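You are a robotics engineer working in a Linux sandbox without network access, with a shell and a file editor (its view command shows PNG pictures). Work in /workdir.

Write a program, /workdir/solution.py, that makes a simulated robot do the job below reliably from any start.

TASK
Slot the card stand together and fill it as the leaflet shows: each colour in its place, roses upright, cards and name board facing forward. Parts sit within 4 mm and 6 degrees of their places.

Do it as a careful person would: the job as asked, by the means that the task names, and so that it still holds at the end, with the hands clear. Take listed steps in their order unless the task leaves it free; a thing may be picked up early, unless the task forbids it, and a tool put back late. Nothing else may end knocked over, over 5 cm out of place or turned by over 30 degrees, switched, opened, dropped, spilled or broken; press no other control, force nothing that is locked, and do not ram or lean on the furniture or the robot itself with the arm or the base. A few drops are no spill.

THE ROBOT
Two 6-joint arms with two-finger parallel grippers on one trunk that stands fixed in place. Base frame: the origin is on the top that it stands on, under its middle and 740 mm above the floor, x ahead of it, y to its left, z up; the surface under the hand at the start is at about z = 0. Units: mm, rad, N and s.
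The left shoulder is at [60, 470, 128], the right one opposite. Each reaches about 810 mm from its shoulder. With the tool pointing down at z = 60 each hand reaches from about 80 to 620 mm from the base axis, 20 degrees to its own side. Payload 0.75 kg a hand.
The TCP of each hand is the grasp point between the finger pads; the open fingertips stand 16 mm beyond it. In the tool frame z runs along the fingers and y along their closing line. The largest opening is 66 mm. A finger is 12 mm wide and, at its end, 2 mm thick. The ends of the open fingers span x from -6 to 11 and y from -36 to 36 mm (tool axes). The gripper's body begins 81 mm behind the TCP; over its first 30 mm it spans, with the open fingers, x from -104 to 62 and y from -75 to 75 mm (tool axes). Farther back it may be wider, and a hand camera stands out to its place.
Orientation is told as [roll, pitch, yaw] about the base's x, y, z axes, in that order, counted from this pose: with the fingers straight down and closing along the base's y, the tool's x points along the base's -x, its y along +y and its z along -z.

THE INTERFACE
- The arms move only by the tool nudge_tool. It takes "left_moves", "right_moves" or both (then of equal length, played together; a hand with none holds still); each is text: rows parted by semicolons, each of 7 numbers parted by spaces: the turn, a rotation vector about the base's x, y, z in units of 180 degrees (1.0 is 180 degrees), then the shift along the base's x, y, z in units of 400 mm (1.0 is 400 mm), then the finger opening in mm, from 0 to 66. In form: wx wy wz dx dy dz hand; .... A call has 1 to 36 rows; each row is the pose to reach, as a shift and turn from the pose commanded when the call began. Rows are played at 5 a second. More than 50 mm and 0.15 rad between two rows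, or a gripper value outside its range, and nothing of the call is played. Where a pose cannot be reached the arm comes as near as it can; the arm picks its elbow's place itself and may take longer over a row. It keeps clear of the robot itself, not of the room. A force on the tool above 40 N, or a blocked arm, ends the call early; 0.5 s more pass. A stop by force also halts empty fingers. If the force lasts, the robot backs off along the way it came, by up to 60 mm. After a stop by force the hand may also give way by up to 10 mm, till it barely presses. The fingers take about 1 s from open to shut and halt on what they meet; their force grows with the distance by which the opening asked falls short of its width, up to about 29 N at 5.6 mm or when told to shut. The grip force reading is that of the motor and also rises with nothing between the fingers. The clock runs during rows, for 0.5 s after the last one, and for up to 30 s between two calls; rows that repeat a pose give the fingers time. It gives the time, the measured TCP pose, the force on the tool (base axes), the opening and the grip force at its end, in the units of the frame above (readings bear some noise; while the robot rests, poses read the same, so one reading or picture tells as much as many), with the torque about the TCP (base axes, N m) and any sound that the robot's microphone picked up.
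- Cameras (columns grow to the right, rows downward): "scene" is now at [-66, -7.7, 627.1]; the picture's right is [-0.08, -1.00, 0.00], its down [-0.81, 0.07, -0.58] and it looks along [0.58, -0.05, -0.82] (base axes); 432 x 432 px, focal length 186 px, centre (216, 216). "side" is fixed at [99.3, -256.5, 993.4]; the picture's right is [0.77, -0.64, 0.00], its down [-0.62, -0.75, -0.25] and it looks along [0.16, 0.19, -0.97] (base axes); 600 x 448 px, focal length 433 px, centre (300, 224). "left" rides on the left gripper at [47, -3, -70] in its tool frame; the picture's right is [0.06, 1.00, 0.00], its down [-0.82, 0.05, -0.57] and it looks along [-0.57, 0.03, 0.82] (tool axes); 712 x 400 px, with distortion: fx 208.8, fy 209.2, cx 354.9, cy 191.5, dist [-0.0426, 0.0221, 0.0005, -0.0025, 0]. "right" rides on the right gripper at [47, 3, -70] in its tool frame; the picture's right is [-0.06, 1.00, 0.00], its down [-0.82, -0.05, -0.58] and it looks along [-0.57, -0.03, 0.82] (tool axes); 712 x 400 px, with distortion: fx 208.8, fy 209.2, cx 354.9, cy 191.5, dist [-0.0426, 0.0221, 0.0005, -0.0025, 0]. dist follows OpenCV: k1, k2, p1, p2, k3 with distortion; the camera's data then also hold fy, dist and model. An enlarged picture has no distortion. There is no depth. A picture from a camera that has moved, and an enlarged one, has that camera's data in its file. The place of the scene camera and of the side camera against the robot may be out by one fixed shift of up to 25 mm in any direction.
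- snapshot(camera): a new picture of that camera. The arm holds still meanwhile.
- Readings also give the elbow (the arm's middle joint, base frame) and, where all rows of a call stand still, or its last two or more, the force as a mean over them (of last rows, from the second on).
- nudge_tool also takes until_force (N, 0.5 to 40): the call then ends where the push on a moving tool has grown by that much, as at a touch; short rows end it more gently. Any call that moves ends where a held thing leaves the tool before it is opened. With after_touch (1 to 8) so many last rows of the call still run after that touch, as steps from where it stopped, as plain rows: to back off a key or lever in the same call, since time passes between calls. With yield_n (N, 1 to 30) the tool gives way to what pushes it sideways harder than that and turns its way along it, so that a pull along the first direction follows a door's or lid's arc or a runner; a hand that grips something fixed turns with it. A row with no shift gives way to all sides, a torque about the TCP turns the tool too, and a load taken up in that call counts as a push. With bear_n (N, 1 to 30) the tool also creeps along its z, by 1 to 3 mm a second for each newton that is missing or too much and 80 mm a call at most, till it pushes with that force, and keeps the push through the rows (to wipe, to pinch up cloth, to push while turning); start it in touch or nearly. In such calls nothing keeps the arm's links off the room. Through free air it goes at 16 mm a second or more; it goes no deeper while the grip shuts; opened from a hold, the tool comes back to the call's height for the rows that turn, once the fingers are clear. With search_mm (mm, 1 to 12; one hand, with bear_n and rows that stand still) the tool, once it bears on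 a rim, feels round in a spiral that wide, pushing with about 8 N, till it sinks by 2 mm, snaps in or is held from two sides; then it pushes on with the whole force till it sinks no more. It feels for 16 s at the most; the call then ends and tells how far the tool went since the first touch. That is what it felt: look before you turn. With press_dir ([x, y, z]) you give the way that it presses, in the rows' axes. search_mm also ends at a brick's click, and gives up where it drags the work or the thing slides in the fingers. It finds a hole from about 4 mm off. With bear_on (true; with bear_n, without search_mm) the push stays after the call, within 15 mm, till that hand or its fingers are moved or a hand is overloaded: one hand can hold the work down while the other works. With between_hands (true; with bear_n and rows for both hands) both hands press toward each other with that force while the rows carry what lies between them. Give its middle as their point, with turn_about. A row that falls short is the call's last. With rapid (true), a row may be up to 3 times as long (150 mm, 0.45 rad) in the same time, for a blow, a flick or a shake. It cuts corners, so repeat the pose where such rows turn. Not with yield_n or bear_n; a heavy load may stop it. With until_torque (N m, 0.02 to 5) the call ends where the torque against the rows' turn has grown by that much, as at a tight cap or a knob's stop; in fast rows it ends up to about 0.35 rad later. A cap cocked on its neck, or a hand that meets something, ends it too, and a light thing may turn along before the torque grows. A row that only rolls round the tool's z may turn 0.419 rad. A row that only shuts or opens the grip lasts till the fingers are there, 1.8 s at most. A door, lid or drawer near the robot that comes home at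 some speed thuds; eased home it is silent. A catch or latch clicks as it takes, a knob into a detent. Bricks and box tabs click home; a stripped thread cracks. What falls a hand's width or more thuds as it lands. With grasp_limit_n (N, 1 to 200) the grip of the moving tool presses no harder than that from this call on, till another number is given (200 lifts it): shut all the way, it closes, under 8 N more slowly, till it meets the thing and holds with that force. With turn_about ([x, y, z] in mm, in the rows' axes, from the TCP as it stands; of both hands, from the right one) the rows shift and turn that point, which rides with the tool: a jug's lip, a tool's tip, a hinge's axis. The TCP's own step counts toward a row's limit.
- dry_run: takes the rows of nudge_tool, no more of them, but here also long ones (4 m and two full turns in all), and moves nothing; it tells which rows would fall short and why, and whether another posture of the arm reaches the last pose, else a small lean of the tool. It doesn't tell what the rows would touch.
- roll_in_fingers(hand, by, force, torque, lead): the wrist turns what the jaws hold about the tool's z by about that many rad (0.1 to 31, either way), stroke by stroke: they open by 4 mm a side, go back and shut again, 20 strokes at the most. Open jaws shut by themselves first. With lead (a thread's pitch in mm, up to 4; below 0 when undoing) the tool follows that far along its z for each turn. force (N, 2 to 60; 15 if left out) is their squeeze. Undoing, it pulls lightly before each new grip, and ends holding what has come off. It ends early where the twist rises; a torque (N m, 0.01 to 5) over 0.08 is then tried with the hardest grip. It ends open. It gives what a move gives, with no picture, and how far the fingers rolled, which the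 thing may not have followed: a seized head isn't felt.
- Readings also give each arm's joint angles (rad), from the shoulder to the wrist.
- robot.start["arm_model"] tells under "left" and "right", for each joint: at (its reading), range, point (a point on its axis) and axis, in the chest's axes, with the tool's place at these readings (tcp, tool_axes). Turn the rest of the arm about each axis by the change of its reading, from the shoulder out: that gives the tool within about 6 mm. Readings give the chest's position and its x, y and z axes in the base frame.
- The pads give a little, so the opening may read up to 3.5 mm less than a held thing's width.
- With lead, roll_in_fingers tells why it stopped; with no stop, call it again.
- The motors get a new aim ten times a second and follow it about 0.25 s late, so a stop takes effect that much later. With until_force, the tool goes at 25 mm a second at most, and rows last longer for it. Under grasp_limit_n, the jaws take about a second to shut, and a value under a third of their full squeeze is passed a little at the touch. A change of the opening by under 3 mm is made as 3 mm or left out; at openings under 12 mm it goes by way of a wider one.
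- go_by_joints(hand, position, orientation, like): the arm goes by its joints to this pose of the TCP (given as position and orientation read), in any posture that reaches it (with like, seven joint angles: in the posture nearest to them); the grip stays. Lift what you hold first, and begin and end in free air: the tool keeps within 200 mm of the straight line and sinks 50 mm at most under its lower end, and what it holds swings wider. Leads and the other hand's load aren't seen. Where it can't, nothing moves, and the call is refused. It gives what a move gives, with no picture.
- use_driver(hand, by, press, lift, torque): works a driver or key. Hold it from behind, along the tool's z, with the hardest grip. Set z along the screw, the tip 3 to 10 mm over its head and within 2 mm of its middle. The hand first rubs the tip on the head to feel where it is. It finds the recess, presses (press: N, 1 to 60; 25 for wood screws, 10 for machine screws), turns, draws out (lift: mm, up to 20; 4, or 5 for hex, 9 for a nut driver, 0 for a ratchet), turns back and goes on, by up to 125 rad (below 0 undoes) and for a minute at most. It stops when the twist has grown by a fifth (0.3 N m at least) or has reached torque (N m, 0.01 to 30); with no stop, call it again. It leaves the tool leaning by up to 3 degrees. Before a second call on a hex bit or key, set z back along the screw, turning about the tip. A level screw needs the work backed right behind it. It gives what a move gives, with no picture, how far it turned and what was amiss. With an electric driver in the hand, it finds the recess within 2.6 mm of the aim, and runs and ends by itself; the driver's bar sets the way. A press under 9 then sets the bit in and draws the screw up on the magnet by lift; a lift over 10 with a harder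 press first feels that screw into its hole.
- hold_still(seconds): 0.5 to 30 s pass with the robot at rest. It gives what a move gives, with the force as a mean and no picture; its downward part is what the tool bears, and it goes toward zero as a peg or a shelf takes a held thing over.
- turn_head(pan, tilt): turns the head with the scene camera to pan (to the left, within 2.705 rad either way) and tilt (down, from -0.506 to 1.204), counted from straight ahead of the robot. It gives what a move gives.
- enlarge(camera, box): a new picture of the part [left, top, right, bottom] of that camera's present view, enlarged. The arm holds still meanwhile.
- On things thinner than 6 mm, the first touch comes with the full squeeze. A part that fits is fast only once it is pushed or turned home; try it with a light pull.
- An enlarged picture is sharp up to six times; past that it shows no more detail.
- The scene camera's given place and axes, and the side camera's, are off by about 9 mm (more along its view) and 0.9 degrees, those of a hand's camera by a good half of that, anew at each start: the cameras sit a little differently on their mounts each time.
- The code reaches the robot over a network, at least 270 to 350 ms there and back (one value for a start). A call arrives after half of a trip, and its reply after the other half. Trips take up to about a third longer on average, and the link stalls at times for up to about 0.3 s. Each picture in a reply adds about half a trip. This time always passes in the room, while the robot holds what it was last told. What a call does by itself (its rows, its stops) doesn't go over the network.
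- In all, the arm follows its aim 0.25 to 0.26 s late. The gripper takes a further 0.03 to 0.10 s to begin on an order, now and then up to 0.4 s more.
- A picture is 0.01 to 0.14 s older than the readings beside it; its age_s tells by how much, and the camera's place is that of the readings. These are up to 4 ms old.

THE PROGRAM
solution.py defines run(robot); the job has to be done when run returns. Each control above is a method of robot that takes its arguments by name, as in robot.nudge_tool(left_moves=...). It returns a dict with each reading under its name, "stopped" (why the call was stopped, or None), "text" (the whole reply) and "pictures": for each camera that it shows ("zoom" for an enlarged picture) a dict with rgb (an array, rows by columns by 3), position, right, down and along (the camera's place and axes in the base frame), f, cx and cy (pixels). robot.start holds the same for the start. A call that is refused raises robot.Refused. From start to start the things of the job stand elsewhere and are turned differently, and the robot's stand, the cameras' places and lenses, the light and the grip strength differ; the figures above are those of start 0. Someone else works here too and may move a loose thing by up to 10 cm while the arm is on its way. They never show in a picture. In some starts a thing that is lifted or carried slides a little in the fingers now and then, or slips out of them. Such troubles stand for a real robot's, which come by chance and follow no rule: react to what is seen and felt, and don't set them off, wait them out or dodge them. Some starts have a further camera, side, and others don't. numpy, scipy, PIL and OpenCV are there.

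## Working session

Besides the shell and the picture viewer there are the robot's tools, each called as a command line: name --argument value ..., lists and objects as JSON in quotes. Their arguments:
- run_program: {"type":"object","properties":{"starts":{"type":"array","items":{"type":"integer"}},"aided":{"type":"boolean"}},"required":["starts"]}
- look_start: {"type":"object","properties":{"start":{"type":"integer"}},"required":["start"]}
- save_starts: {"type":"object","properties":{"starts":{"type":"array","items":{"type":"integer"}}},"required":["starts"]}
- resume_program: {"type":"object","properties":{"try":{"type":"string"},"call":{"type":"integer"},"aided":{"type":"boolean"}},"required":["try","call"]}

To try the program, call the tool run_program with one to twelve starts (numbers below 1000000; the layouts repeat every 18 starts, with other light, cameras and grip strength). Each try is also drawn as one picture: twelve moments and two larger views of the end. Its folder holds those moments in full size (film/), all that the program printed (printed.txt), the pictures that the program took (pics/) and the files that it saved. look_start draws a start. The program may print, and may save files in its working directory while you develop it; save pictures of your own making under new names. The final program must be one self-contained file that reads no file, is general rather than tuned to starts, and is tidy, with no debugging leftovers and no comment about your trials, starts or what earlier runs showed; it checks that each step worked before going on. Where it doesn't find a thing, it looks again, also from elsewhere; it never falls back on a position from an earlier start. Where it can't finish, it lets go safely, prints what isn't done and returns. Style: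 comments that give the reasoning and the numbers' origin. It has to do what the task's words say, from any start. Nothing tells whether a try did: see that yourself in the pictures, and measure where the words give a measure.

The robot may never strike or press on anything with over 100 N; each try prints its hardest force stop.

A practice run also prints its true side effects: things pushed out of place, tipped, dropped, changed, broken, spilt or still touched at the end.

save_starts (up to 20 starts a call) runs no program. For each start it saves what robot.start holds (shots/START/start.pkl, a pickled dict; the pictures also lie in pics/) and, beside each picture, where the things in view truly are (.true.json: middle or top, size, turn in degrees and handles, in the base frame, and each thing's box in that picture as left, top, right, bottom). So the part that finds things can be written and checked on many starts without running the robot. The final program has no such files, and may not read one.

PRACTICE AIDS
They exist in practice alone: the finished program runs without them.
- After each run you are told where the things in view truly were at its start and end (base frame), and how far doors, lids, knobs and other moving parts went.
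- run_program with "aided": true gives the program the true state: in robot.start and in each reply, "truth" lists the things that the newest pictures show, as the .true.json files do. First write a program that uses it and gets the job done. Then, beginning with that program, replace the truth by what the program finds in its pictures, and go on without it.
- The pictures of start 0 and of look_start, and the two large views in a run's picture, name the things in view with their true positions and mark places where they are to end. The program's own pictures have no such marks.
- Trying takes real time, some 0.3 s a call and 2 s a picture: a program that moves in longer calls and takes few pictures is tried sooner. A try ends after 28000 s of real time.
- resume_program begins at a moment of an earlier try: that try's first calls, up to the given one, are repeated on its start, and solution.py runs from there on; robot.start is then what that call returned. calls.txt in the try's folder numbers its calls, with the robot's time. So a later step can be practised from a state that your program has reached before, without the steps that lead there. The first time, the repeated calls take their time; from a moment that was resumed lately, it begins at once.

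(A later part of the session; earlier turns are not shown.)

```bash
cd /workdir/dev; cat p5_plan.py
```

```text
# ----------------------------------------------------------------------------
# Planning: which hand takes a part where, and how the arms get about
# ----------------------------------------------------------------------------

APPROACH = 70.0     # the hand comes and goes along its fingers over this length
HOVER = 4.0         # a part is lined up this much above its first gate
DIP = 22.0          # longer than the shoulder's dead band


@dataclass
class Grasp:
    """A way to hold a part, or a stack of them that differ in the tool's pose."""
    tool: np.ndarray    # in the part's frame
    cost: np.ndarray    # what speaks against it
    width: float        # of the part between the fingers
    opening: float      # of the fingers as they come
    slant: float = 0.0  # the grasp tips a standing part over sideways by this much

    def __getitem__(self, rows):
        return replace(self, tool=self.tool[rows], cost=self.cost[rows])

    def on(self, part):
        return (part.tipped(self.slant) if self.slant else part.world) @ self.tool


@dataclass(eq=False)
class Kind:
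    """How a kind of part is held. To be put in, it is held by its two faces, from above."""
    shape: Shape
    thickness: float
    opening: float          # of the fingers as they come; the part's neighbours leave no more room
    holds: list             # places for the fingertips: (mm along the part, height)
    lower_holds: list       # further places, for a part that has fallen
    pinches: list           # where a part that lies flat can be held by its edges: (axis, width, middle)
    lever: float            # how far (mm) off its centre of gravity a hold counts as poor
    rise: float             # the lift that gets it clear of its slot
    play: np.ndarray        # how loosely it stands in a slot
    tip: float = 7 * DEG    # how far it can lean there
    either_way: bool = False
    along: tuple = (1, 0, 0)
    balance: float = 0.0    # where the centre of gravity is, along the part

    def usable(self, tools, costs, width):
        """Those of these grasps at which the open hand is clear of the part."""
        opening = min(width + self.opening - self.thickness, WIDEST)
        free = clearance(carried(np.array(tools), hand_pieces(opening)), self.shape.solid)
        return Grasp(np.array(tools), np.array(costs), width, opening)[
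            (free.min(1) > 1) & (free[:, -len(PALM.solid):].min(1) > 8)]

    def grasps(self):
        """The usual grasps."""
        tools, costs = [], []
        along, deepest = np.array(self.along, float), min(height for _, height in self.holds)
        for (spot, height), tilt, flip in itertools.product(self.holds, np.arange(-70, 71, 10), (1, -1)):
            upright = np.c_[flip * along, np.cross(-UP, flip * along), -UP]
            tool = pose(spot * along + height * UP, turn(np.cross(UP, along) * tilt * DEG) @ upright)
            tools.append(tool @ pose(-TIP))
            shallow = min(height - deepest, 4) / 8
            costs.append(((spot - self.balance) / self.lever) ** 2 + (tilt / 40) ** 2 + shallow)
        return self.usable(tools, costs, self.thickness)

    def all_round(self, closing, width, middles, depths):
        """Grasps that close along an axis and come from every side, to so far past some points."""
        tools, costs = [], []
        for middle, angle, flip, depth in itertools.product(middles, np.arange(0, 360, 15), (1, -1), depths):
            approach = turn(closing * angle * DEG) @ np.roll(closing, 1)
            axes = np.c_[np.cross(flip * closing, approach), flip * closing, approach]
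            tools.append(pose(middle + depth * approach, axes) @ pose(-TIP))
            costs.append(((middle @ self.along - self.balance) / self.lever) ** 2 + (max(depths) - depth) / 2)
        return self.usable(tools, costs, width)

    def face_grasps(self):
        middles = [spot * np.array(self.along) + height * UP for spot, height in self.holds + self.lower_holds]
        return self.all_round(abs(np.cross(UP, self.along)), self.thickness, middles, [0])

    def edge_grasps(self):
        """The fingertips reach down a 6 mm edge as far as the table lets them."""
        return [self.all_round(np.eye(3)[axis], width, [np.array(middle)], (2.6, 1.3, 0))
                for axis, width, middle in self.pinches]

    def is_usual(self, tool):
        return abs(tool[:3, 1] @ np.cross(UP, self.along)) > 0.95 and tool[2, 2] < -0.25 and (
            apply(tool, TIP)[2] > min(height for _, height in self.holds) - 8)

    @property
    def feet(self):
        """Two points of the lower edge that tell how well the part is lined up."""
        return np.outer((-1, 1), self.along) * min(self.shape.high @ self.along, PANEL_X)


def crosspiece(shape, opening, hold, lever, play, **rest):
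    """The kind of a long part, which is held at one height."""
    _, thickness, height = shape.high - shape.low
    spots = (-70, -45, -20, 0, 20, 45, 70)
    return Kind(shape, thickness, opening, [(spot, hold) for spot in spots], [(spot, 14) for spot in spots[1:-1]],
                [(2, height, (spot, 0, height / 2)) for spot in spots[1:-1]], lever, 60, play, **rest)


LONG_PLAY = spread((1.5, 0.4, 0), (1, 0, 0.3))
RAIL_KIND = crosspiece(RAIL, 22, 26, 35, LONG_PLAY, either_way=True)
BOARD_KIND = crosspiece(BOARD, 22, 24, 35, LONG_PLAY)
LEDGE_KIND = crosspiece(LEDGE, 44, 21, 28, LONG_PLAY / 2, tip=0, either_way=True)
PANEL_KIND = Kind(PANEL, 6, 26, [(20, 62), (-5, 40), (52, 85), (-35, 22)], [(-15, 13), (20, 13), (55, 15), (57, 50)],
                  [(2, 54, (0, -4, 27)), (2, 24, (0, -36, 12)), (1, 27.6, (0, 56.2, 97))],
                  35, 45, spread((0.4, 1, 0), (0, 1.5, 0.3)), along=(0, 1, 0), balance=20)
CARD_KIND = Kind(CARD, 3, 24, list(itertools.product((-34, -17, 0, 17, 34), (77, 81))),
                 [(-34, 45), (34, 45), (-34, 11), (0, 11), (34, 11)], [],
                 60, 45, spread((1, 0.5, 0), (3, 0, 0.3)), tip=4 * DEG)


class Part(Frame):
    def __init__(self, name, parent, local, kind, colour):
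        super().__init__(name, parent, local, kind.shape, colour)
        self.kind = kind
        self.fallen = False     # if so, it may be any way round

    def tipped(self, lean):
        """Its pose if it leant sideways by so much where it stands."""
        placed = self.world
        return flat(*placed[:2, 3], yaw_of(placed), placed[2, 3]) @ pose(rotation=lean * np.array(self.kind.along))


@dataclass
class Seat:
    """A place in the stand."""
    name: str
    parts: list         # any of these may go there
    supports: list      # what it rests on
    local: np.ndarray   # where it is in the frame of the base
    gates: tuple        # heights above it at which the part catches unless it is lined up
    early: float = 1.0  # the fingers let go this much above it
    lean: float = 0.0   # the part comes in leaning forward by this much
    bias: float = 0.0   # it is aimed this much too far back
    entry: tuple = (0, 0, DIP)      # it comes from here to where it is lined up
    part: Part = None   # what has been put there

    def raised(self, target, height, back=0.0):
        """The pose so high above a target, and so far back along the way in."""
        return shifted(target, UP * height + flat(0, 0, yaw_of(target))[:3, :3] @ unit(np.array(self.entry)) * back)

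    @property
    def hover(self):
        return self.gates[0] + HOVER

    def arrival(self, target):
        return self.raised(target, self.hover, np.linalg.norm(self.entry))


@dataclass
class Plan:
    cost: float
    part: Part
    arm: Arm
    grasp: Grasp
    turned: bool                    # whether the part goes into its seat back to front
    regrasp: Grasp = None           # the other hand's grasp, where the first cannot reach the seat
    meeting: np.ndarray = None      # the part's pose as it changes hands
    final: bool = True              # if not, it has to change hands again


class Blocked(Exception):
    """No free way was found."""


HAND_GAP = 14.0     # between the two hands as a part changes hands
SLANT = 6 * DEG     # the blocks' slots let a part tip by 8 degrees; this gains 30 mm of reach
MARGIN = 12.0       # on the way, a hand runs up to about 6 mm off its path
# How much more room each piece of Arm.bulk is given, the less well its size is known.
PADDING = np.array([12, 0, 1, 1, 0, 1, 1, 4, 4, 4, 4])
TABLE_TOP = box(-900, 900, -900, 900, -99, 0)
# The scene camera's pole and head; each arm's foot plate and turret.
TRUNK = [taper((-50, 50, -50, 50), (-95, -25, -30, 30), 0, 540), box(-150, 40, -100, 100, 540, 720),
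         *(piece + SHOULDER * [1, side, 0] for side in (1, -1) for piece in
           (box(-95, 95, -95, 95, 0, 25), taper((-65, 65, -65, 65), (-50, 50, -50, 50), 25, 165)))]
MID_AIR = np.array(list(itertools.product((140, 210, 280, 350, 420), (-110, 0, 110), (110, 170, 230, 290))))
LOW_CLUTTER = box(-900, 900, -900, 900, -99, 25)    # other jobs' small things lie about


def release_width(width):
    """Under 12 mm the fingers would open by way of a wider opening anyway."""
    return max(width + 6, 12)


def parked(arm):
    """A posture that leaves the table free, for the other arm and for the scene camera."""
    return joint_angles(arm.shoulder, pose((300, 500 * arm.side, 330), DOWN))


def facing_camera(arm, target, heading, elevation, distance):
    """The tool pose at which the hand's camera sees a point just beyond the fingertips.
    Elevation counts from straight down; the wrist hardly rolls."""
    axes = Rotation.from_euler("yz", [10 * DEG - elevation, heading]).as_matrix() @ DOWN
    sight = axes @ [-np.sin(10 * DEG), 0, np.cos(10 * DEG)]
    return pose(target - distance * sight - axes @ arm.lens[:3, 3], axes)


class Planner:
    def __init__(self, cell, things):
        self.cell, self.things = cell, things
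        self.neighbours = []    # room that is left to other jobs' leaflets
        self.random = np.random.default_rng(0)

    def mark_neighbours(self):
        """Other leaflets stand in line with this job's, 200 mm or more to the side of its things."""
        corners = np.concatenate([thing.corners for thing in self.things])
        far = corners[corners[:, 0] > 350, 1]
        self.neighbours = [box(440, 900, far.max() + 150, 900, 0, 270), box(440, 900, -900, far.min() - 150, 0, 270)]

    def obstacles(self, without=None):
        held = [arm.held for arm in self.cell.arms]
        things = [apply(thing.world, thing.shape.solid) for thing in self.things
                  if thing is not without and thing not in held]
        return np.concatenate([np.array([TABLE_TOP, *TRUNK, *self.neighbours]), *things])

    def surroundings(self, arm):
        """All that an arm has to pass on its way."""
        other = self.cell.other(arm)
        bulk = other.bulk(other.wanted[None], max(other.width, other.opening), other.load)[0]
        return np.concatenate([self.obstacles(), [LOW_CLUTTER], bulk])

    @staticmethod
    def room(arm, postures, width, fixed, load=None, most=25.0):
        free = clearance(arm.bulk(postures, width, load), fixed, most + PADDING.max())
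        free[:, :len(PADDING)] -= PADDING
        return free.min(1)

    def strain(self, arm, stops, fixed):
        """What speaks against each of a list of courses, inf where it is impossible.
        A course has one pose from each stop: (tool poses, opening of the fingers)."""
        postures = [arm.posture(tools) for tools, _ in stops]
        spare = np.min([slack(angles) for angles in postures], axis=0)
        room = np.where(spare > 0, 9.0, 0)
        for angles, (_, width) in zip(postures, stops):
            left = room > 1
            room[left] = np.minimum(room[left], self.room(arm, angles[left], width, fixed))
        return np.where(room > 1, ((9 - room) / 6) ** 2 + (np.maximum(0.25 - spare, 0) / 0.2) ** 2, np.inf)

    def taking(self, arm, part, grasps):
        """The strain for each grasp. The fingertips may just touch what a fallen part lies on."""
        tools = grasps.on(part)
        stops = [(backed(tools, far), grasps.opening) for far in (1.5 * part.fallen, APPROACH / 2, APPROACH)]
        stops.append((shifted(tools, UP * part.kind.rise), grasps.width))
        return self.strain(arm, stops, self.obstacles(part)) + grasps.cost + 4 * (grasps.slant != 0)

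    def placing(self, arm, part, grasps, seat, target):
        """The strain for each grasp: one row, and a second where the part may go in back to front."""
        rows = []
        for facing in (np.eye(4), HALF_TURN)[:1 + part.kind.either_way]:
            tools = seat.raised(target, seat.early) @ facing @ grasps.tool
            stops = [(tools, grasps.width), (seat.arrival(target) @ facing @ grasps.tool, grasps.width)]
            stops += [(backed(tools, far), release_width(grasps.width)) for far in (20, APPROACH)]
            rows.append(self.strain(arm, stops, self.obstacles(part)))
        return np.array(rows)

    def choose(self, seat, target, parts):
        """The best way to bring one of the parts to a seat: with one hand if that is possible."""
        kind, holder = parts[0].kind, self.cell.holder
        places = {arm: self.placing(arm, parts[0], kind.grasps, seat, target) for arm in self.cell.arms}
        if holder:
            grasps = Grasp(inv(holder.held.local)[None], np.zeros(1), holder.width, release_width(holder.width))
            place = self.placing(holder, holder.held, grasps, seat, target)
            options = [(holder, holder.held, grasps, grasps.cost, place + (0 if kind.is_usual(grasps.tool[0]) else np.inf))]
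        else:
            options = [(arm, part, grasps, self.taking(arm, part, grasps), places[arm])
                       for arm in self.cell.arms for part in parts
                       for grasps in (replace(kind.grasps, slant=slant) for slant in (0, SLANT, -SLANT))]
        plans = []
        for arm, part, grasps, take, place in options:
            facing, index = np.unravel_index((take + place).argmin(), place.shape)
            plans.append(Plan((take + place).min(), part, arm, grasps[index], facing == 1))
        best = min(plans, key=lambda plan: plan.cost)
        for arm, part, grasps, take, _ in options:
            if best.cost > 6:
                best = self.hand_over(arm, part, replace(grasps, cost=take), kind.grasps,
                                      places[self.cell.other(arm)], best.cost) or best
        if holder and np.isinf(best.cost):
            # A hold from below or from the side leaves the top edge free for the next hand.
            aside = kind.face_grasps[[not kind.is_usual(tool) for tool in kind.face_grasps.tool]]
            best = self.hand_over(holder, holder.held, grasps, aside, 1 - aside.tool[None, :, 2, 2], np.inf) or best
            best.final = False
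        if np.isinf(best.cost):
            raise Blocked("no grasp reaches both the part and its place")
        return best

    def hand_over(self, arm, part, firsts, seconds, place, most):
        """The best plan, if any costs less than so much, with a pair of grasps that leave room for both hands."""
        then = seconds.cost + place.min(0) + 3
        pairs = []
        for first in np.argsort(firsts.cost)[:40]:
            rows = np.flatnonzero(firsts.cost[first] + then < most)
            if len(rows):
                free = clearance(carried(seconds.tool[rows], hand_pieces(seconds.opening)),
                                 apply(firsts.tool[first], hand_pieces(firsts.opening)), HAND_GAP + 1).min(1)
                pairs += [(firsts.cost[first] + then[row], first, row) for row in rows[free > HAND_GAP]]
        for cost, first, second in sorted(pairs)[:25]:
            meeting = self.meeting(arm, part, firsts[first], seconds[second])
            if meeting is not None:
                return Plan(cost, part, arm, firsts[first], place[:, second].argmin() == 1, seconds[second], meeting)
        return None

    def meeting(self, giver, part, give, take):
        """A pose in mid-air, as low and as upright as may be, at which both hands can hold the part."""
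        taker, kind = self.cell.other(giver), part.kind
        turns = np.array([turn(UP * yaw * DEG) @ turn(np.cross(UP, kind.along) * roll * DEG)
                          for yaw in np.arange(0, 360, 30) for roll in (-20, 0, 20)])
        poses = all_poses(kind.shape.middle, np.r_[turns, ANY_TURNS] if giver.held else turns, MID_AIR)
        costs = poses[:, :3, :3][:, 2] @ kind.shape.middle / 150 + poses[:, 2, 3] / 150
        costs += np.minimum(8 * (1 - poses[:, 2, 2]), 1.5)
        fixed = np.concatenate([self.obstacles(part), [LOW_CLUTTER]])
        courses = [(arm, arm.posture(backed(poses @ grasp.tool, far)), grasp.opening)
                   for arm, grasp in ((giver, give), (taker, take)) for far in (0, APPROACH)]
        spare = np.min([slack(postures) for _, postures, _ in courses], axis=0)
        costs += np.where(spare > 0.05, (np.maximum(0.35 - spare, 0) / 0.2) ** 2, np.inf)
        rows = np.argsort(costs)[:min(np.isfinite(costs).sum(), 120)]
        rows = rows[clearance(carried(poses[rows], kind.shape.solid), fixed).min(1) > 25]
        for arm, postures, opening in courses:
            rows = rows[self.room(arm, postures[rows], opening, fixed) > 20]
        for row in rows:
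            bulk = giver.bulk(courses[0][1][row][None], give.opening)[0]
            if self.room(taker, courses[2][1][row][None], take.opening, bulk)[0] > HAND_GAP - 5:
                return poses[row]
        return None

    def rescue(self, part):
        """The arm and the grasp that best pick up a fallen part; a usual grasp saves a change of hands."""
        kind = part.kind
        ways = [(self.taking(arm, part, grasps) + extra, arm, grasps) for arm in self.cell.arms for extra, grasps in
                [(0, kind.grasps), (1.5, kind.face_grasps), *((2, grasps) for grasps in kind.edge_grasps)]]
        costs, arm, grasps = min(ways, key=lambda way: way[0].min())
        if np.isinf(costs.min()):
            raise Blocked(f"the fingers cannot get at the {part.name}")
        return arm, grasps[costs.argmin()]

    def display(self, arm, side):
        """A posture that turns the front (side -1) or the back of the held part to the scene camera."""
        part = arm.held
        poses = all_poses(part.shape.middle, ANY_TURNS, MID_AIR)
        tools = poses @ inv(part.local)
        postures = arm.posture(tools)
        sight = unit(self.cell.scene.world[:3, 3] - poses[:, :3, 3])
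        facing = side * (poses[:, :3, :3] @ np.cross(UP, part.kind.along) * sight).sum(1)
        # The hand is to stay behind the part.
        costs = np.linalg.norm((postures - arm.wanted) * LEVERS, axis=1) / 1500 - facing - (tools[:, :3, 2] * sight).sum(1) / 3
        rows = np.flatnonzero((slack(postures) > 0.2) & (facing > 0.7))
        rows = rows[np.argsort(costs[rows])[:150]]
        rows = rows[self.room(arm, postures[rows], arm.width, self.surroundings(arm), arm.load) > 20]
        if not len(rows):
            raise Blocked(f"no room to look at the {part.name}")
        return postures[rows[0]]

    def free_spot(self, arm):
        """A tool pose that puts the held part down on the table, squarely and close to this job's things."""
        part = arm.held
        turns = Rotation.create_group("O").as_matrix()
        square = turns[(turns @ part.local[2, :3])[:, 2].argmin()]
        turns = np.array([turn(UP * yaw * DEG) @ square for yaw in range(0, 360, 30)])
        height = abs(square[2]) @ (part.shape.high - part.shape.low) / 2 + 2
        poses = all_poses(part.shape.middle, turns, np.mgrid[80:500:30, -300:301:30, height:height + 1].reshape(3, -1).T)
        tools, fixed = poses @ inv(part.local), self.obstacles()
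        poses = poses[slack(arm.posture(tools)) > 0.2]
        room = clearance(carried(poses, part.shape.corners[None]), fixed[1:], 70.0)[:, 0]
        tools = poses[np.argsort(-room)[:200]] @ inv(part.local)
        costs = self.strain(arm, [(backed(tools, far), release_width(arm.width)) for far in (2, APPROACH)], fixed)
        if np.isinf(costs).all():
            raise Blocked(f"no room to put the {part.name} down")
        return tools[(costs + np.arange(len(costs)) / 100).argmin()]

    def viewpoints(self, arm, centre, distances, room, keep_out=()):
        """The postures, with so much room round them, from which the hand's camera sees a point."""
        tools = np.array([facing_camera(arm, centre, heading * DEG, elevation * DEG, distance) for distance in distances
                          for elevation in (15, 35, 55, 70) for heading in range(0, 360, 20)])
        postures = arm.posture(tools)
        postures = postures[slack(postures) > 0.1]
        fixed = np.concatenate([self.surroundings(arm), np.reshape(keep_out, (-1, 8, 3))])
        return postures[self.room(arm, postures, WIDEST, fixed, most=room + 1.0) > room]

    def route(self, arm, goal):
        """Postures to go straight between (in joint angles) so as to get to a goal."""
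        fixed, load = self.surroundings(arm), arm.load
        width = arm.width if arm.held else max(arm.width, arm.opening)
        ends = np.array([arm.wanted, goal])
        end_room = self.room(arm, ends, width, fixed, load)
        if end_room[1] < 1:
            raise Blocked("the goal is taken")

        def free(postures):
            # Close to the ends there need be no more room than there is at them.
            far = np.linalg.norm((postures[:, None] - ends) * LEVERS, axis=2)
            need = np.clip((end_room - 3 + 0.03 * far).min(1), 0.5, MARGIN)
            return self.room(arm, postures, width, fixed, load) >= need

        def passable(a, b):
            return free(np.linspace(a, b, int(np.linalg.norm((b - a) * LEVERS) / 12) + 6)).all()

        # Stops on the way: above and behind either end, and more and more mixtures of these.
        seeds = [parked(arm)]
        for angles, tool in zip(ends, arm.chain(ends)[-1]):
            inward = unit((arm.shoulder - tool)[:3, 3] * [1, 1, 0])
            tools = [shifted(tool, UP * rise + inward * pull) for rise in (35, 80, 150) for pull in (0, 60, 140)]
            seeds += list(arm.posture(np.array(tools + [backed(tool, 50), backed(tool, 120)])))
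            seeds += [angles + lift * np.array([0, -1, bend, 0, 0, 0]) for lift in (0.12, 0.3, 0.6) for bend in (0, 0.7)]
        seeds = np.array(seeds)
        for count in (30, 100, 300):
            mixes = self.random.random((count, 6))
            stops = np.r_[seeds, mixes * self.random.choice(seeds, count) + (1 - mixes) * self.random.choice(seeds, count)]
            # With the elbow nearly straight, the arm cannot follow fast rows.
            stops = stops[(slack(stops) > 0) & (stops[:, 2] > min(0.6, *ends[:, 2]) - 0.01)]
            path = shortest_path(np.r_[ends, stops[free(stops)]], passable)
            if path is not None:
                return path
        raise Blocked("no free way")


def shortest_path(postures, passable, tries=250):
    """From the first posture to the second by way of others; only the legs that are wanted are checked."""
    lengths = np.linalg.norm((postures[:, None] - postures) * LEVERS, axis=2)
    # Among many postures, short legs are the likelier to be free.
    lengths = 50 + (lengths if len(postures) < 70 else lengths + lengths ** 2 / 300)
    check = functools.cache(lambda a, b: passable(postures[a], postures[b]))
    for _ in range(tries):
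        totals, before = dijkstra(lengths, indices=1, return_predecessors=True)
        if np.isinf(totals[0]):
            break
        path = [0]
        while path[-1] != 1:
            path.append(before[path[-1]])
        closed = next((leg for leg in zip(path, path[1:]) if not check(*sorted(leg))), None)
        if closed is None:
            return postures[path]
        lengths[closed] = lengths[closed[::-1]] = np.inf
    return None
```

```bash
cd /workdir/dev; cat p6_find.py h_dev.py
```

```text
# ----------------------------------------------------------------------------
# Finding things: a coarse search of the table by colour, then the fit to edges
# ----------------------------------------------------------------------------

GRID = 4.0      # mm between the places that are tried
YAW_STEP = 4    # degrees; leaves the end of a ledge 4 mm off at most
WORKPLACE = ((-60, 660), (-560, 480))   # what either hand can reach
UNSEEN = 0.4    # the likeness of what is hidden
WOODS = (PALE_WOOD, DARK_WOOD)


def unlike(rgb, colour):
    """How far pixels are from a colour as it looks anywhere between shade and full light."""
    shades = tones(rgb)
    return np.sqrt(np.min([((shades - tones(np.array(colour) * light)) ** 2).sum(-1)
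                           for light in (0.45, 0.65, 1.0)], axis=0))


def likeness(image, colours):
    """0 to 1: the odds that a pixel shows one of these colours, not the table, paper or something else."""
    rivals = [colour for colour in (tuple(TABLE), PAPER) if colour not in colours]
    # From light to light, a colour scatters by about 0.05 on this scale.
    odds, others = (np.exp(-(np.min([unlike(image, colour) for colour in palette], axis=0) / 0.09) ** 2 / 2)
                    for palette in (colours, rivals))
    return (odds / (odds + others + 0.08)).astype(np.float32)


def covered(view, pieces):
    """The pixels of a view that show these pieces."""
    mask = np.zeros(view.image.shape[:2], np.uint8)
    for piece in apply(inv(view.camera.world), pieces):
        if piece[:, 2].min() > 10:
            cv2.fillConvexPoly(mask, cv2.convexHull(view.project(piece).round().astype(np.int32)), 1)
    return mask > 0


def probes(bodies, random):
    """In the frame of the first body: points inside each, and pairs of points just beside the
    foot and the top of them all. From any side, one of each pair is seen past the bodies."""
    inside, corners = [], []
    for body in bodies:
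        local, sizes = inv(bodies[0].world) @ body.world, np.ptp(body.shape.plain, axis=1).prod(1)
        pieces = random.choice(body.shape.plain, 12 + 36 // len(bodies), p=sizes / sizes.sum())
        inside.append(apply(local, np.einsum("nk,nkd->nd", random.dirichlet([0.3] * 8, len(pieces)), pieces)))
        corners.extend(apply(local, body.shape.plain))
    low, high = np.min(corners, (0, 1)), np.max(corners, (0, 1))
    # Until the camera's height is known, things may look 6 % larger than they are.
    margin = (5 + 0.03 * (high - low)) * [1, 1, 0]
    low, high = low - margin, high + margin
    beside = []
    for axis, end in itertools.product((0, 1), (low, high)):
        for share in (0.1, 0.37, 0.63, 0.9) if high[1 - axis] - low[1 - axis] > 60 else (0.35, 0.65):
            point = np.where(np.arange(2) == axis, end[:2], (low + share * (high - low))[:2])
            if not (bodies[0].shape is LEAFLET and axis == 1 and end is high):      # it hides what is behind it
                beside.append([(*point, low[2]), (*point, high[2])])
    return inside, np.array(beside)


def likely_poses(views, bodies, palettes, known, yaws, count):
    """The places and turns on the table at which a group of bodies, with a palette of colours
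    for each, best suits some pictures. The known pieces hide what lies behind them."""
    pad = 60    # cells; the leaflet's probes reach furthest from the origin
    xs, ys = (np.arange(low - pad * GRID, high + pad * GRID, GRID) for low, high in
              WORKPLACE)
    table = np.stack([*np.meshgrid(xs, ys, indexing="ij"), np.zeros((len(xs), len(ys)))], -1)
    hidden = [covered(view, known) for view in views]

    @functools.cache
    def maps(palette):
        return [np.where(mask, np.float32(np.nan), likeness(view.image, palette)) for view, mask in zip(views, hidden)]

    @functools.cache
    def level(palette, height):
        seen = np.array([cv2.remap(image, view.pixels(table + UP * height).astype(np.float32), None,
                                   cv2.INTER_LINEAR, borderValue=np.nan) for view, image in zip(views, maps(palette))])
        return ((np.nansum(seen, 0) + 0.01 * UNSEEN) / (np.isfinite(seen).sum(0) + 0.01)).astype(np.float32)

    def under(palette, point):
        i, j = np.round(point[:2] / GRID).astype(int) + pad
        return level(palette, round(point[2] / 8) * 8)[i:len(xs) - 2 * pad + i, j:len(ys) - 2 * pad + j]

    inside, beside = probes(bodies, np.random.default_rng(0))
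    bare = (tuple(TABLE),)
    peaks = []
    for yaw in np.arange(*yaws, YAW_STEP) * DEG:
        turned = flat(0, 0, yaw)
        score = sum(under(palette, point) for palette, points in zip(palettes, inside)
                    for point in apply(turned, points)) / sum(map(len, inside))
        score += 0.6 * sum(np.maximum(under(bare, foot), under(bare, top))
                           for foot, top in apply(turned, beside)) / len(beside)
        tops = np.argwhere(score >= cv2.dilate(score, np.ones((7, 7))))
        tops = tops[np.argsort(-score[tuple(tops.T)])[:count]]
        peaks += [(score[i, j], xs[i + pad], ys[j + pad], yaw) for i, j in tops]
    found = []
    for _, x, y, yaw in sorted(peaks, reverse=True):
        if len(found) < count and all(np.hypot(x - other[0], y - other[1]) > 20 or np.cos(yaw - other[2]) < 0.95
                                      for other in found):
            found.append((x, y, yaw))
    return found


AWAY = pose((0, 0, -9000))      # where a thing is kept in the model until it is found
CARD_PALETTE = tuple(CARD_COLOURS.values())


def is_away(body):
    return body.world[2, 3] < -999


def matching(quality, bodies):
    """The share of these bodies' edges that a fit has found. Right fits give 0.7 to 1, wrong ones under 0.55."""
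    shares, counts = np.array([quality[body] for body in bodies]).T
    return shares @ counts / (counts.sum() + 3)


class Finder:
    """The things of the job, and the search for those that stand on the table."""

    def __init__(self, cell):
        self.cell, self.model, self.things = cell, cell.model, []
        self.base = self.add(Frame("base", None, AWAY, BASE, DARK_WOOD))
        blocks = [self.add(Frame(name + " block", None, AWAY, shape, DARK_WOOD)) for name, shape in
                  (("card", CARD_BLOCK), ("panel", PANEL_BLOCK), ("board", BOARD_BLOCK))]
        self.panels = [self.add(Part("panel", blocks[1], pose((x, 0, 5)), PANEL_KIND, PALE_WOOD)) for x in (-22, 22)]
        self.cards = [self.add(Part("card", blocks[0], pose((x, y, 5)), CARD_KIND, BLACK))
                      for x in (-54, 54) for y in (-60, 0, 60)]
        self.board = self.add(Part("name board", blocks[2], pose((0, -21, 5)), BOARD_KIND, TEAL))
        self.rail = self.add(Part("back rail", blocks[2], pose((0, 21, 5)), RAIL_KIND, PALE_WOOD))
        self.ledges = [self.add(Part("ledge", None, AWAY, LEDGE_KIND, PALE_WOOD)) for _ in range(3)]
        self.leaflet = self.add(Frame("leaflet", None, AWAY, LEAFLET, PAPER))

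    def add(self, frame):
        self.things.append(frame)
        return self.model.add(frame, frame.kind.play if frame.parent else spread(0, 0))

    @property
    def roots(self):
        """What stands on the table itself. The plainest to see come first: they correct
        the camera's pose and account for clutter."""
        return [thing for thing in self.things if thing.parent is None]

    def group(self, root):
        """A thing and all that rests on it."""
        return [body for body in self.things if root in body.chain()]

    def palette(self, body):
        if body in self.cards:
            return CARD_PALETTE
        return WOODS if tuple(body.colour) in WOODS else (tuple(body.colour),)

    def locate(self, root, views):
        """Search the workplace for a thing that stands on the table; tells whether it was found."""
        model, bodies = self.model, self.group(root)
        lost = model.state()
        known = np.concatenate([apply(body.world, body.shape.solid) for body in model.frames
                                if body.shape is not None and body not in bodies and not is_away(body)])
        unread = is_away(root) and root.shape is CARD_BLOCK
        if root is self.leaflet:
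            yaws = (-130, -50)      # it faces the robot
        elif not is_away(root):
            yaws = yaw_of(root.world) / DEG + np.array([-80, 81])   # its front is to stay its front
        else:
            yaws = (0, 180) if root.shape in (BASE, LEDGE, CARD_BLOCK) else (0, 360)
        guesses = likely_poses(views, bodies, [self.palette(body) for body in bodies], known, yaws, 14)
        if not is_away(root):
            guesses.insert(0, (*root.world[:2, 3], yaw_of(root.world)))
        best = (0.0, lost)
        for rank, guess in enumerate(guesses):
            model.restore(lost)
            model.reset(root, None, flat(*guess), spread((60, 60, 0), (0, 0, 3)))
            # The place found holds against the cameras, whose own poses may be far more in doubt.
            seeing = [view for view in views if view.inside(view.pixels(root.corners)).any()]
            for view in seeing:
                model.covariance = model.foreseen(view, [root], 40)
            if unread and seeing:
                # The edges are told by their colours, and the colours are read between the edges.
                guessed = model.state()
                self.read_colours(seeing)
                model.fit(seeing, bodies)
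                self.read_colours(seeing)
                model.restore(guessed)
            share = matching(model.fit(seeing, bodies), bodies)
            say('  try', root.name, np.round(guess[:2]), int(guess[2] / DEG), '->', tw(root.world)[[0, 1, 5]], round(share, 2))  #DEV
            best = max(best, (share, model.state()), key=lambda item: item[0])
            if best[0] > (0.7 if rank > 4 else 0.9):
                break
        model.restore(best[1] if best[0] > 0.6 else lost)
        if unread and best[0] > 0.6:
            self.read_colours(views)
        return best[0] > 0.6

    def seen_colours(self, view, body, points):
        """The colours at those points of a body's faces that a view shows."""
        local = apply(inv(view.camera.world) @ body.world, points)
        pixels = view.project(local)
        shown = view.inside(pixels) & (self.model.trace(view, view.rays(pixels))[0] > local[:, 2] - 0.5)
        return view.colours(pixels[:, None])[shown, 0]

    def read_colours(self, views):
        """Give each card its colour, by the band along its top; there is one of each."""
        band = np.mgrid[-40:41:10, -1.5:2:3, 80:89:4].reshape(3, -1).T
        costs = []
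        for card in self.cards:
            seen = np.concatenate([self.seen_colours(view, card, band) for view in views])
            costs.append([np.minimum(unlike(seen, colour), 0.3).sum() / (len(seen) + 1) for colour in CARD_PALETTE])
        for card, index in zip(self.cards, linear_sum_assignment(costs)[1]):
            card.name, card.colour = list(CARD_COLOURS)[index], np.array(CARD_PALETTE[index], float)

    def read_print(self, view, part):
        """Above 0 if this view shows that a card or the board has its print on the side that
        counts as its front, below 0 if it is on the other; the more, the clearer. Backs are plain."""
        to_camera = unit(apply(inv(part.world), view.camera.world[:3, 3]))
        side = np.sign(to_camera[1])
        points = np.mgrid[-20:21:4, 0:1, 36:66:4] if part in self.cards else np.mgrid[-60:61:2, 0:1, 13:24:2]
        seen = self.seen_colours(view, part, points.reshape(3, -1).T + (0, side * part.shape.high[1], 0))
        if abs(to_camera[1]) < 0.25 or len(seen) < 30:
            return 0
        white = (unlike(seen, PAPER) < unlike(seen, part.colour)).mean()
        say('   print', part.name, side, round(to_camera[1], 2), len(seen), white.round(2))  #DEV
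        return abs(to_camera[1]) * (-side if white > 0.25 else side)

# ---- dev helpers
import re,pickle,time,os,sys
np.set_printoptions(suppress=True,linewidth=250,precision=2)
LOG=open('log.txt','w')
def say(*a): print(*a,file=LOG,flush=True)
def tw(p): t=twist(p);return np.r_[t[:3],t[3:]/DEG].round(2)
def dg(t): return np.r_[t[:3],t[3:]/DEG].round(2)
COUNT=[0]
def draw(model,view,bodies,tag=''):
    im=view.rgb[...,::-1].copy();im=(255*(im/255.)**.8).astype('u1')
    s=model.samples(view,bodies,spacing=8,most=16) if bodies else []
    if len(s):
        p,q=edge_candidates(view,s,5);o,m=nearest(p,q,np.zeros(len(s)),1.0)
        for u,k in zip(s.pixel,m): cv2.circle(im,tuple((u*8).round().astype(int)),7,(0,255,0) if k>.2 else (0,0,255),-1,cv2.LINE_AA,3)
    os.makedirs('fit',exist_ok=True);COUNT[0]+=1;cv2.imwrite('fit/%03d_%s.jpg'%(COUNT[0],tag.replace(' ','_')),im,[cv2.IMWRITE_JPEG_QUALITY,88]);return COUNT[0]
def scene_from_truth(m,truth):
    fl=spread([1,1,0],[0,0,.7]);B={};th={}
    for t in truth: th.setdefault(t['name'],[]).append(t)
    F=lambda t,z=0:flat(t['centre'][0],t['centre'][1],t['yaw']*DEG,z)
    def add(n,par,loc,sh,col,sg): B[n]=m.add((Part if isinstance(sh,Kind) else Frame)(n,par,loc,sh,col),sg);return B[n]
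    b=F(th['card stand base'][0])
    if -b[:2,1]@[-.7,1]<0: b=b@flat(0,0,np.pi)
    add('base',None,b,BASE,DARK_WOOD,fl)
    ps=th['stepped side panel'];c=np.mean([p['centre'] for p in ps],0)
    pb=add('pb',None,flat(c[0],c[1],ps[0]['yaw']*DEG),PANEL_BLOCK,DARK_WOOD,fl)
    kit={'panels':[add('panel%d'%k,pb,pose((x,0,5)),PANEL_KIND,PALE_WOOD,spread([.4,1,0],[0,.3,.3])) for k,x in enumerate((22,-22))]}
    kit['ledges']=[add('ledge%d'%k,None,F(t),LEDGE_KIND,PALE_WOOD,fl) for k,t in enumerate(th['card ledge'])]
    c=np.mean([th['name board'][0]['centre'],th['back rail'][0]['centre']],0)
    bb=add('bb',None,flat(c[0],c[1],th['name board'][0]['yaw']*DEG),BOARD_BLOCK,DARK_WOOD,fl)
    kit['board']=[add('board',bb,pose((0,-21,5)),BOARD_KIND,TEAL,spread([1,.4,0],[.5,0,.3]))]
    kit['rail']=[add('rail',bb,pose((0,21,5)),RAIL_KIND,PALE_WOOD,spread([1,.4,0],[.5,0,.3]))]
    cs=th['greeting card'];yw=cs[0]['yaw']*DEG;c=np.mean([p['centre'] for p in cs],0)
    cb=add('cb',None,flat(c[0],c[1],yw)@pose((0,-.8,0)),CARD_BLOCK,DARK_WOOD,fl)
    for (x,y),c in zip([(x,y) for y in(-60,0,60) for x in(-54,54)],['purple','blue','red','pink','yellow','green']):
        kit[c]=[add(c,cb,pose((x,y,5)),CARD_KIND,CARD_COLOURS[c],spread([1,.5,0],[3,0,.3]))]
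    return B,kit
def describe(p):
    def d(g):
        al=np.array(p.part.kind.along);tip=apply(g,TIP);return '%d/%d/%d'%(round(tip@al),round(tip[2]),round(np.degrees(np.arcsin(-g[:3,2]@al))))
    return '%s %.1f %s'%(p.arm.name[0],p.cost,d(p.grasp))+('s' if p.slant else '')+('' if p.regrasp is None else '>'+d(p.regrasp)+'@'+str(p.meeting[:3,3].astype(int)))
class Counted:
    def __init__(s,robot,n=0): s.robot,s.n,s.start=robot,n,robot.start;s.t=0
    def __getattr__(s,name):
        f=getattr(s.robot,name)
        if name=='Refused': return f
        def g(**k):
            s.n+=1;r=f(**k);s.t=r.get('time',s.t)
            for line in r.get('text','').split('\n'):
                if line and not re.match(r'(time|left|right)(_[a-z_ ]+)?:|chest |head pan|(left|right) joints allow|stops so far|stopped in',line) and name!='enlarge': say('TEXT',s.n,line[:200])
            return r
        return g
def _names(): return {id(v):k for k,v in globals().items() if isinstance(v,(type,Shape,Kind))and getattr(v,'__module__',None)==Shape.__module__}
def checkpoint(job,tag):
    names=_names();robot=job.cell.robot
    class P(pickle.Pickler):
        def persistent_id(s,o): return 'ROBOT' if o is robot else names.get(id(o))
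    os.makedirs('state',exist_ok=True);P(open('state/%03d_%s.pkl'%(robot.n,tag.replace(' ','_')),'wb')).dump((job,COUNT[0]))
    say('CHECKPOINT',robot.n,tag,'t',robot.t,'wall',int(time.time()-T0))
def unpickle(path,robot=None):
    class U(pickle.Unpickler):
        def persistent_load(s,k): return robot if k=='ROBOT' else globals()[k]
    job,COUNT[0]=U(open(path,'rb')).load();return job
T0=time.time();RESUME=None
def run(robot):
    import traceback
    try:
        if RESUME: unpickle(RESUME,Counted(robot,int(os.path.basename(RESUME).split('_')[0]))).work()
        else: Job(Counted(robot)).work()
    except Exception as e:
        say(traceback.format_exc());print('CRASH',repr(e)[:200])
    else: print('DONE')
    say('END wall',int(time.time()-T0))
```

```bash
cd /workdir/dev; sed -n 1,270p p7_job.py
```

```text
# ----------------------------------------------------------------------------
# The job
# ----------------------------------------------------------------------------

# The leaflet's steps 6 to 8, as seen from the front: the back row first, left before right.
CARD_ORDER = ("purple", "red", "blue", "green", "pink", "yellow")
# Where the panels' seats put the bottoms of the crosspieces: (y, z) in the frame of the base.
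RAIL_AT, BOARD_AT = (54.4, 94), (-59, 20)
LEDGES_AT = {"front": (-36.2, 23), "middle": (-3.6, 53), "back": (29.0, 83)}
LEAN_PIVOT = pose((0, -13, 7))      # a leaning ledge rests on the front ends of its notches


def seats_of(kit):
    """The leaflet's steps."""
    panels = [Seat(f"{name} panel", kit.panels, [], pose((x, 0, PANEL_FOOT)), (13,), early=1.5)
              for name, x in (("left", -PANEL_X), ("right", PANEL_X))]
    # The rail passes the posts' tops, then its notches go over the seats. The panels give way
    # backward at a touch and not forward, so it is better to aim too far back.
    rail = Seat("back rail", [kit.rail], panels, pose((0, *RAIL_AT)), (30, 14), bias=0.4)
    # A ledge comes in from the front until it touches the tall posts behind it, which line it
    # up with the posts in front; then its notches go over the seats.
    ledges = [Seat(f"{name} ledge", kit.ledges, panels, pose((0, *at)), (15, 7), bias=0.8, entry=(0, -12, 46))
              for name, at in LEDGES_AT.items()]
    # Upright, the finger behind the back ledge would not fit in front of the rail.
    ledges[2].lean, ledges[2].early, ledges[2].bias = 7 * DEG, 3.5, 0.3
    # The finger behind the board meets the front ledge if it goes all the way down.
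    board = Seat("name board", [kit.board], panels, pose((0, *BOARD_AT)), (18, 6), early=2.5)
    places = [(ledge, x) for ledge in ledges[::-1] for x in (-CARD_X, CARD_X)]
    cards = [Seat(f"{colour} card", [card for card in kit.cards if card.name == colour], [ledge],
                  ledge.local @ pose((x, 0, LEDGE.high[2] - CARD_DEPTH)), (CARD_DEPTH,), early=4)
             for colour, (ledge, x) in zip(CARD_ORDER, places)]
    return [*panels, rail, *ledges, board, *cards]


class Failed(Exception):
    """A step did not work out."""


class Job:
    def __init__(self, robot):
        self.cell = Cell(robot)
        self.model, self.arms = self.cell.model, self.cell.arms
        self.kit = Finder(self.cell)
        self.base = self.kit.base
        self.planner = Planner(self.cell, self.kit.things)
        self.prints = dict.fromkeys([*self.kit.cards, self.kit.board], 0.0)
        self.seats = []
        self.setbacks = 0       # in the step at hand

    # ---- getting about and looking ----

    def go(self, arm, goal):
        """Travel to a posture; the other arm makes way if it has to."""
        try:
            path = self.planner.route(arm, goal)
        except Blocked:
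            other = self.cell.other(arm)
            self.cell.travel(other, self.planner.route(other, parked(other)))
            path = self.planner.route(arm, goal)
        self.cell.travel(arm, path)

    def make_way(self, arm, tools):
        """Send the other arm off if it is empty and near where this one is about to work."""
        other = self.cell.other(arm)
        bulk = other.bulk(other.wanted[None], WIDEST)[0]
        if other.held is None and self.planner.room(arm, arm.posture(np.array(tools)), WIDEST, bulk, arm.load).min() < 20:
            self.go(other, parked(other))

    def park(self):
        for arm in self.arms:
            self.go(arm, parked(arm))

    def fit(self, views, bodies, tag=''):
        quality = self.model.fit(views, bodies)
        for view in views:  #DEV
            n = draw(self.model, view, bodies, tag + '_' + view.camera.name)  #DEV
        say(' fit', n, tag, ' '.join('%s %.2f/%d' % (b.name[:6], *q) for b, q in quality.items() if q[1] > 0))  #DEV
        return quality

    def look_from(self, arm, centre, elevation, heading=None, distances=(300, 380)):
        """Turn a hand's camera on a point, at about this angle to the vertical, and along this
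        heading or else away from the shoulder. Tells whether there was a place to look from."""
        # Until its errors are known, the hand may be 30 mm from where it is read.
        postures = self.planner.viewpoints(arm, centre, distances, 45)
        heading = unit((centre - arm.shoulder[:3, 3] if heading is None else heading) * [1, 1, 0])
        wish = np.sin(elevation * DEG) * heading - np.cos(elevation * DEG) * UP
        if len(postures):
            tools = arm.chain(postures)[-1]
            self.go(arm, postures[(tools[:, :3, 2] @ wish - 0.1 * abs(postures[:, 5])).argmax()])
        return len(postures) > 0

    # ---- the survey ----

    def search(self, missing):
        """Find things with the scene camera, and failing that with the hands' cameras."""
        self.park()
        # Six overlapping tiles enlarge the workplace about 2.5 times.
        tiles = [box(*xs, *ys, 0, 40) for xs in ((-80, 320), (260, 680)) for ys in ((-620, -150), (-230, 230), (150, 560))]
        views = [self.cell.picture(self.cell.scene, tile) for tile in tiles]
        for _ in range(2):
            missing = [root for root in missing if not self.kit.locate(root, views)]
        self.read_prints(views)
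        for x, arm in itertools.product((330, 170), self.arms):
            if missing and arm.held is None:
                centre = np.array([x, 200 * arm.side, 80])
                self.look_from(arm, centre, 15)
                views = [self.cell.picture(arm.camera, box(-size, size, -size, size, -80, 0) + centre) for size in (400, 170)]
                missing = [root for root in missing if not self.kit.locate(root, views)]
                self.go(arm, parked(arm))
        if missing:
            raise Failed("not found: " + ", ".join(root.name for root in missing))

    def read_prints(self, views):
        """Gather what shows of the cards' and the board's faces; the side with the print counts as the front."""
        for part in self.prints:
            self.prints[part] += sum(self.kit.read_print(view, part) for view in views)
            if self.prints[part] < 0:
                self.prints[part] *= -1
                self.model.turn_round(part)

    def find_front(self, part):
        """Look at a card or the board from either side until it is clear which has the print."""
        for arm, side in sorted(itertools.product(self.arms, (1, -1)), key=lambda view: np.linalg.norm(
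                (view[0].shoulder - part.world @ pose((0, -200 * view[1], 0)))[:3, 3])):
            if (self.prints.get(part, 1) < 0.7 and arm.held is None
                    and self.look_from(arm, part.corners.mean(0), 40, side * part.world[:3, 1], (200, 280, 360))):
                views = [self.cell.picture(arm.camera, points) for points in (None, part.corners)]
                self.fit_part(views, part, self.near(part), 'front')
                self.read_prints(views)
        if self.prints.get(part, 1) < 0.3:
            raise Failed(f"the front of the {part.name} does not show")

    def calibrate(self, arm):
        """Learn an arm's errors from what its own camera sees in three postures."""
        near = self.kit.cards if arm is self.cell.left else [*self.kit.ledges, self.kit.board]
        bodies = [body for body in self.kit.things if body is not self.kit.leaflet]
        for things, elevation in ((near, 15), (near, 55), ([self.base], 35)):
            points = np.concatenate([thing.corners for thing in things])
            self.look_from(arm, points.mean(0), elevation)
            self.fit([self.cell.picture(arm.camera)], arm.fingers, 'fingers')
            views = [self.cell.picture(arm.camera), self.cell.picture(arm.camera, points)]
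            self.fit(views, bodies + arm.fingers, 'cal')
            self.read_prints(views)
        say(arm.name, arm.zero_errors / DEG, tw(inv(arm.shoulder) @ arm.mount.local), tw(inv(arm.lens) @ arm.camera.local))  #DEV
        self.go(arm, parked(arm))

    # ---- planning ----

    def place_of(self, seat):
        """Where a seat truly is: its supports have some play."""
        nominal = self.base.world @ seat.local
        if not seat.supports:
            return nominal
        feet = seat.parts[0].kind.feet
        moves = np.array([apply(inv(nominal) @ support.part.world @ inv(support.local) @ seat.local, foot) - foot
                          for support, foot in zip(itertools.cycle(seat.supports), feet)])
        return nominal @ flat(*moves[:, :2].mean(0), (moves[1, 1] - moves[0, 1]) / np.ptp(feet[:, 0]))

    def target(self, seat):
        """The pose that a part is aimed at."""
        return self.place_of(seat) @ LEAN_PIVOT @ pose((0, seat.bias, 0), (seat.lean, 0, 0)) @ inv(LEAN_PIVOT)

    def choose(self, seat):
        used = [other.part for other in self.seats]
        return self.planner.choose(seat, self.target(seat), [part for part in seat.parts if part not in used])

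    def rehearse(self):
        """What speaks against building the stand on the base as it now counts."""
        state, total = self.model.state(), 0.0
        for seat in self.seats:
            try:
                plan = self.choose(seat)
                total, seat.part = total + plan.cost, plan.part
                say('  plan', seat.name, describe(plan))  #DEV
            except Blocked:
                say('  plan', seat.name, 'BLOCKED')  #DEV
                used = [other.part for other in self.seats]
                total, seat.part = total + 100, next(part for part in seat.parts if part not in used)
            seat.part.parent, seat.part.local = self.base, seat.local
        for seat in self.seats:
            seat.part = None
        self.model.restore(state)
        return total

    def choose_front(self):
        """The base is the same from both sides. The front that faces the robot is the easier to see."""
        costs = []
        for _ in range(2):
            costs.append(self.rehearse() - 4 * self.base.world[:3, 1] @ unit(self.base.world[:3, 3]))
            self.model.turn_round(self.base)
        say('fronts', costs)  #DEV
        if costs[1] < costs[0]:
            self.model.turn_round(self.base)

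    # ---- taking ----

    def held(self, part):
        return any(arm.held is part for arm in self.arms)

    def loosen_grip(self, arm, sigma):
        """Allow for the held part having moved between the pads; sigma is in tool axes."""
        self.model.loosen(arm.held, sigma, inv(arm.held.local) @ pose(TIP))

    def near(self, part):
        """The bodies that show where a part is: itself, what it rests on, and their neighbours."""
        bodies = [body for body in self.kit.things if body is not self.kit.leaflet]
        return [body for body in bodies if np.linalg.norm((body.world - part.world)[:3, 3]) < 160]

    def unsettle(self, bodies):
        """Allow for things having been nudged, as they are when a neighbour is taken."""
        for body in bodies:
            holder = next((arm for arm in self.arms if arm.held is body), None)
            if holder:
                self.loosen_grip(holder, spread((2, 0.1, 2), (0.2, 2, 0.2)))
            else:
                self.model.loosen(body, body.kind.play if body.parent else spread((2.5, 2.5, 0), (0, 0, 1.2)))

    def fit_part(self, views, part, others, tag=''):
        """Fit a part and other bodies. Where the part matches poorly, the fit starts again from
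        other guesses: a held part may have slid down between the pads, a standing one leans."""
        model, bodies = self.model, [part, *(body for body in others if body is not part)]
        holder = next((arm for arm in self.arms if part.parent is arm.hand), None)
        before, best, placed = model.state(), None, part.world
        for rank in range(6 if holder else 4):
            model.restore(before)
            if rank and holder:
                closing = holder.hand.world[:3, 1]
                part.local = inv(holder.hand.world) @ shifted(placed, (closing * closing[2] - UP) * 9 * (rank - 1))
                self.loosen_grip(holder, spread((5, 0.1, 5), (0.5, 6, 0.3)))
            elif rank and part.parent:
                part.local = inv(part.parent.world) @ part.tipped((2 - rank) * part.kind.tip)
            quality = model.fit(views, bodies, [bodies, [part]])
            # The further a guess is from what was expected, the more it has to gain.
            score = quality[part][0] - 0.03 * rank
            if best is None or score > best[0]:
                best = score, quality, model.state(), rank
            if best[0] > (0.78 if rank < 1 or not holder else 0.45):
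                break
        model.restore(best[2])
        for view in views:  #DEV
            n = draw(self.model, view, bodies, tag + '_' + view.camera.name)  #DEV
        say(' fit', n, tag, 'rank%d' % best[3], ' '.join('%s %.2f/%d' % (b.name[:6], *q) for b, q in best[1].items() if q[1] > 0 or b is part))  #DEV
        return best[1]

    def confirm(self, arm, part, tag=''):
        """Look at a part with the hand that is to take it; it has to be about where it is expected."""
        before, group = self.model.state(), [part] if self.held(part) else self.kit.group(part.chain()[-1])
        views = [self.cell.picture(arm.camera, points) for points in (None, part.corners)]
        quality = self.fit_part(views, part, self.near(part), tag)
        # A thing that was moved along its length still matches in part. After a fresh search, less will do.
        least = 0.5 if self.setbacks or self.held(part) else 0.75 if part.parent is None else 0.62
        if quality[part][0] < 0.4 or matching(quality, [body for body in group if body in quality]) < least:
            self.model.restore(before)
            raise Failed(f"the {part.name} is not where it was")

    def grasp(self, arm, part, grasp, slant=0.0):
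        """Close a hand on a part, wherever that is: at rest or in the other hand."""
        cell, kind = self.cell, part.kind

        def goal():
            return (part.tipped(slant) if slant else part.world) @ grasp

        self.make_way(arm, [backed(goal(), APPROACH), goal(), shifted(goal(), UP * kind.rise)])
        arm.opening = kind.opening
        self.go(arm, arm.posture(backed(goal(), APPROACH)))
        expected = goal()
        self.unsettle(self.near(part))
        self.confirm(arm, part, 'pre')
```

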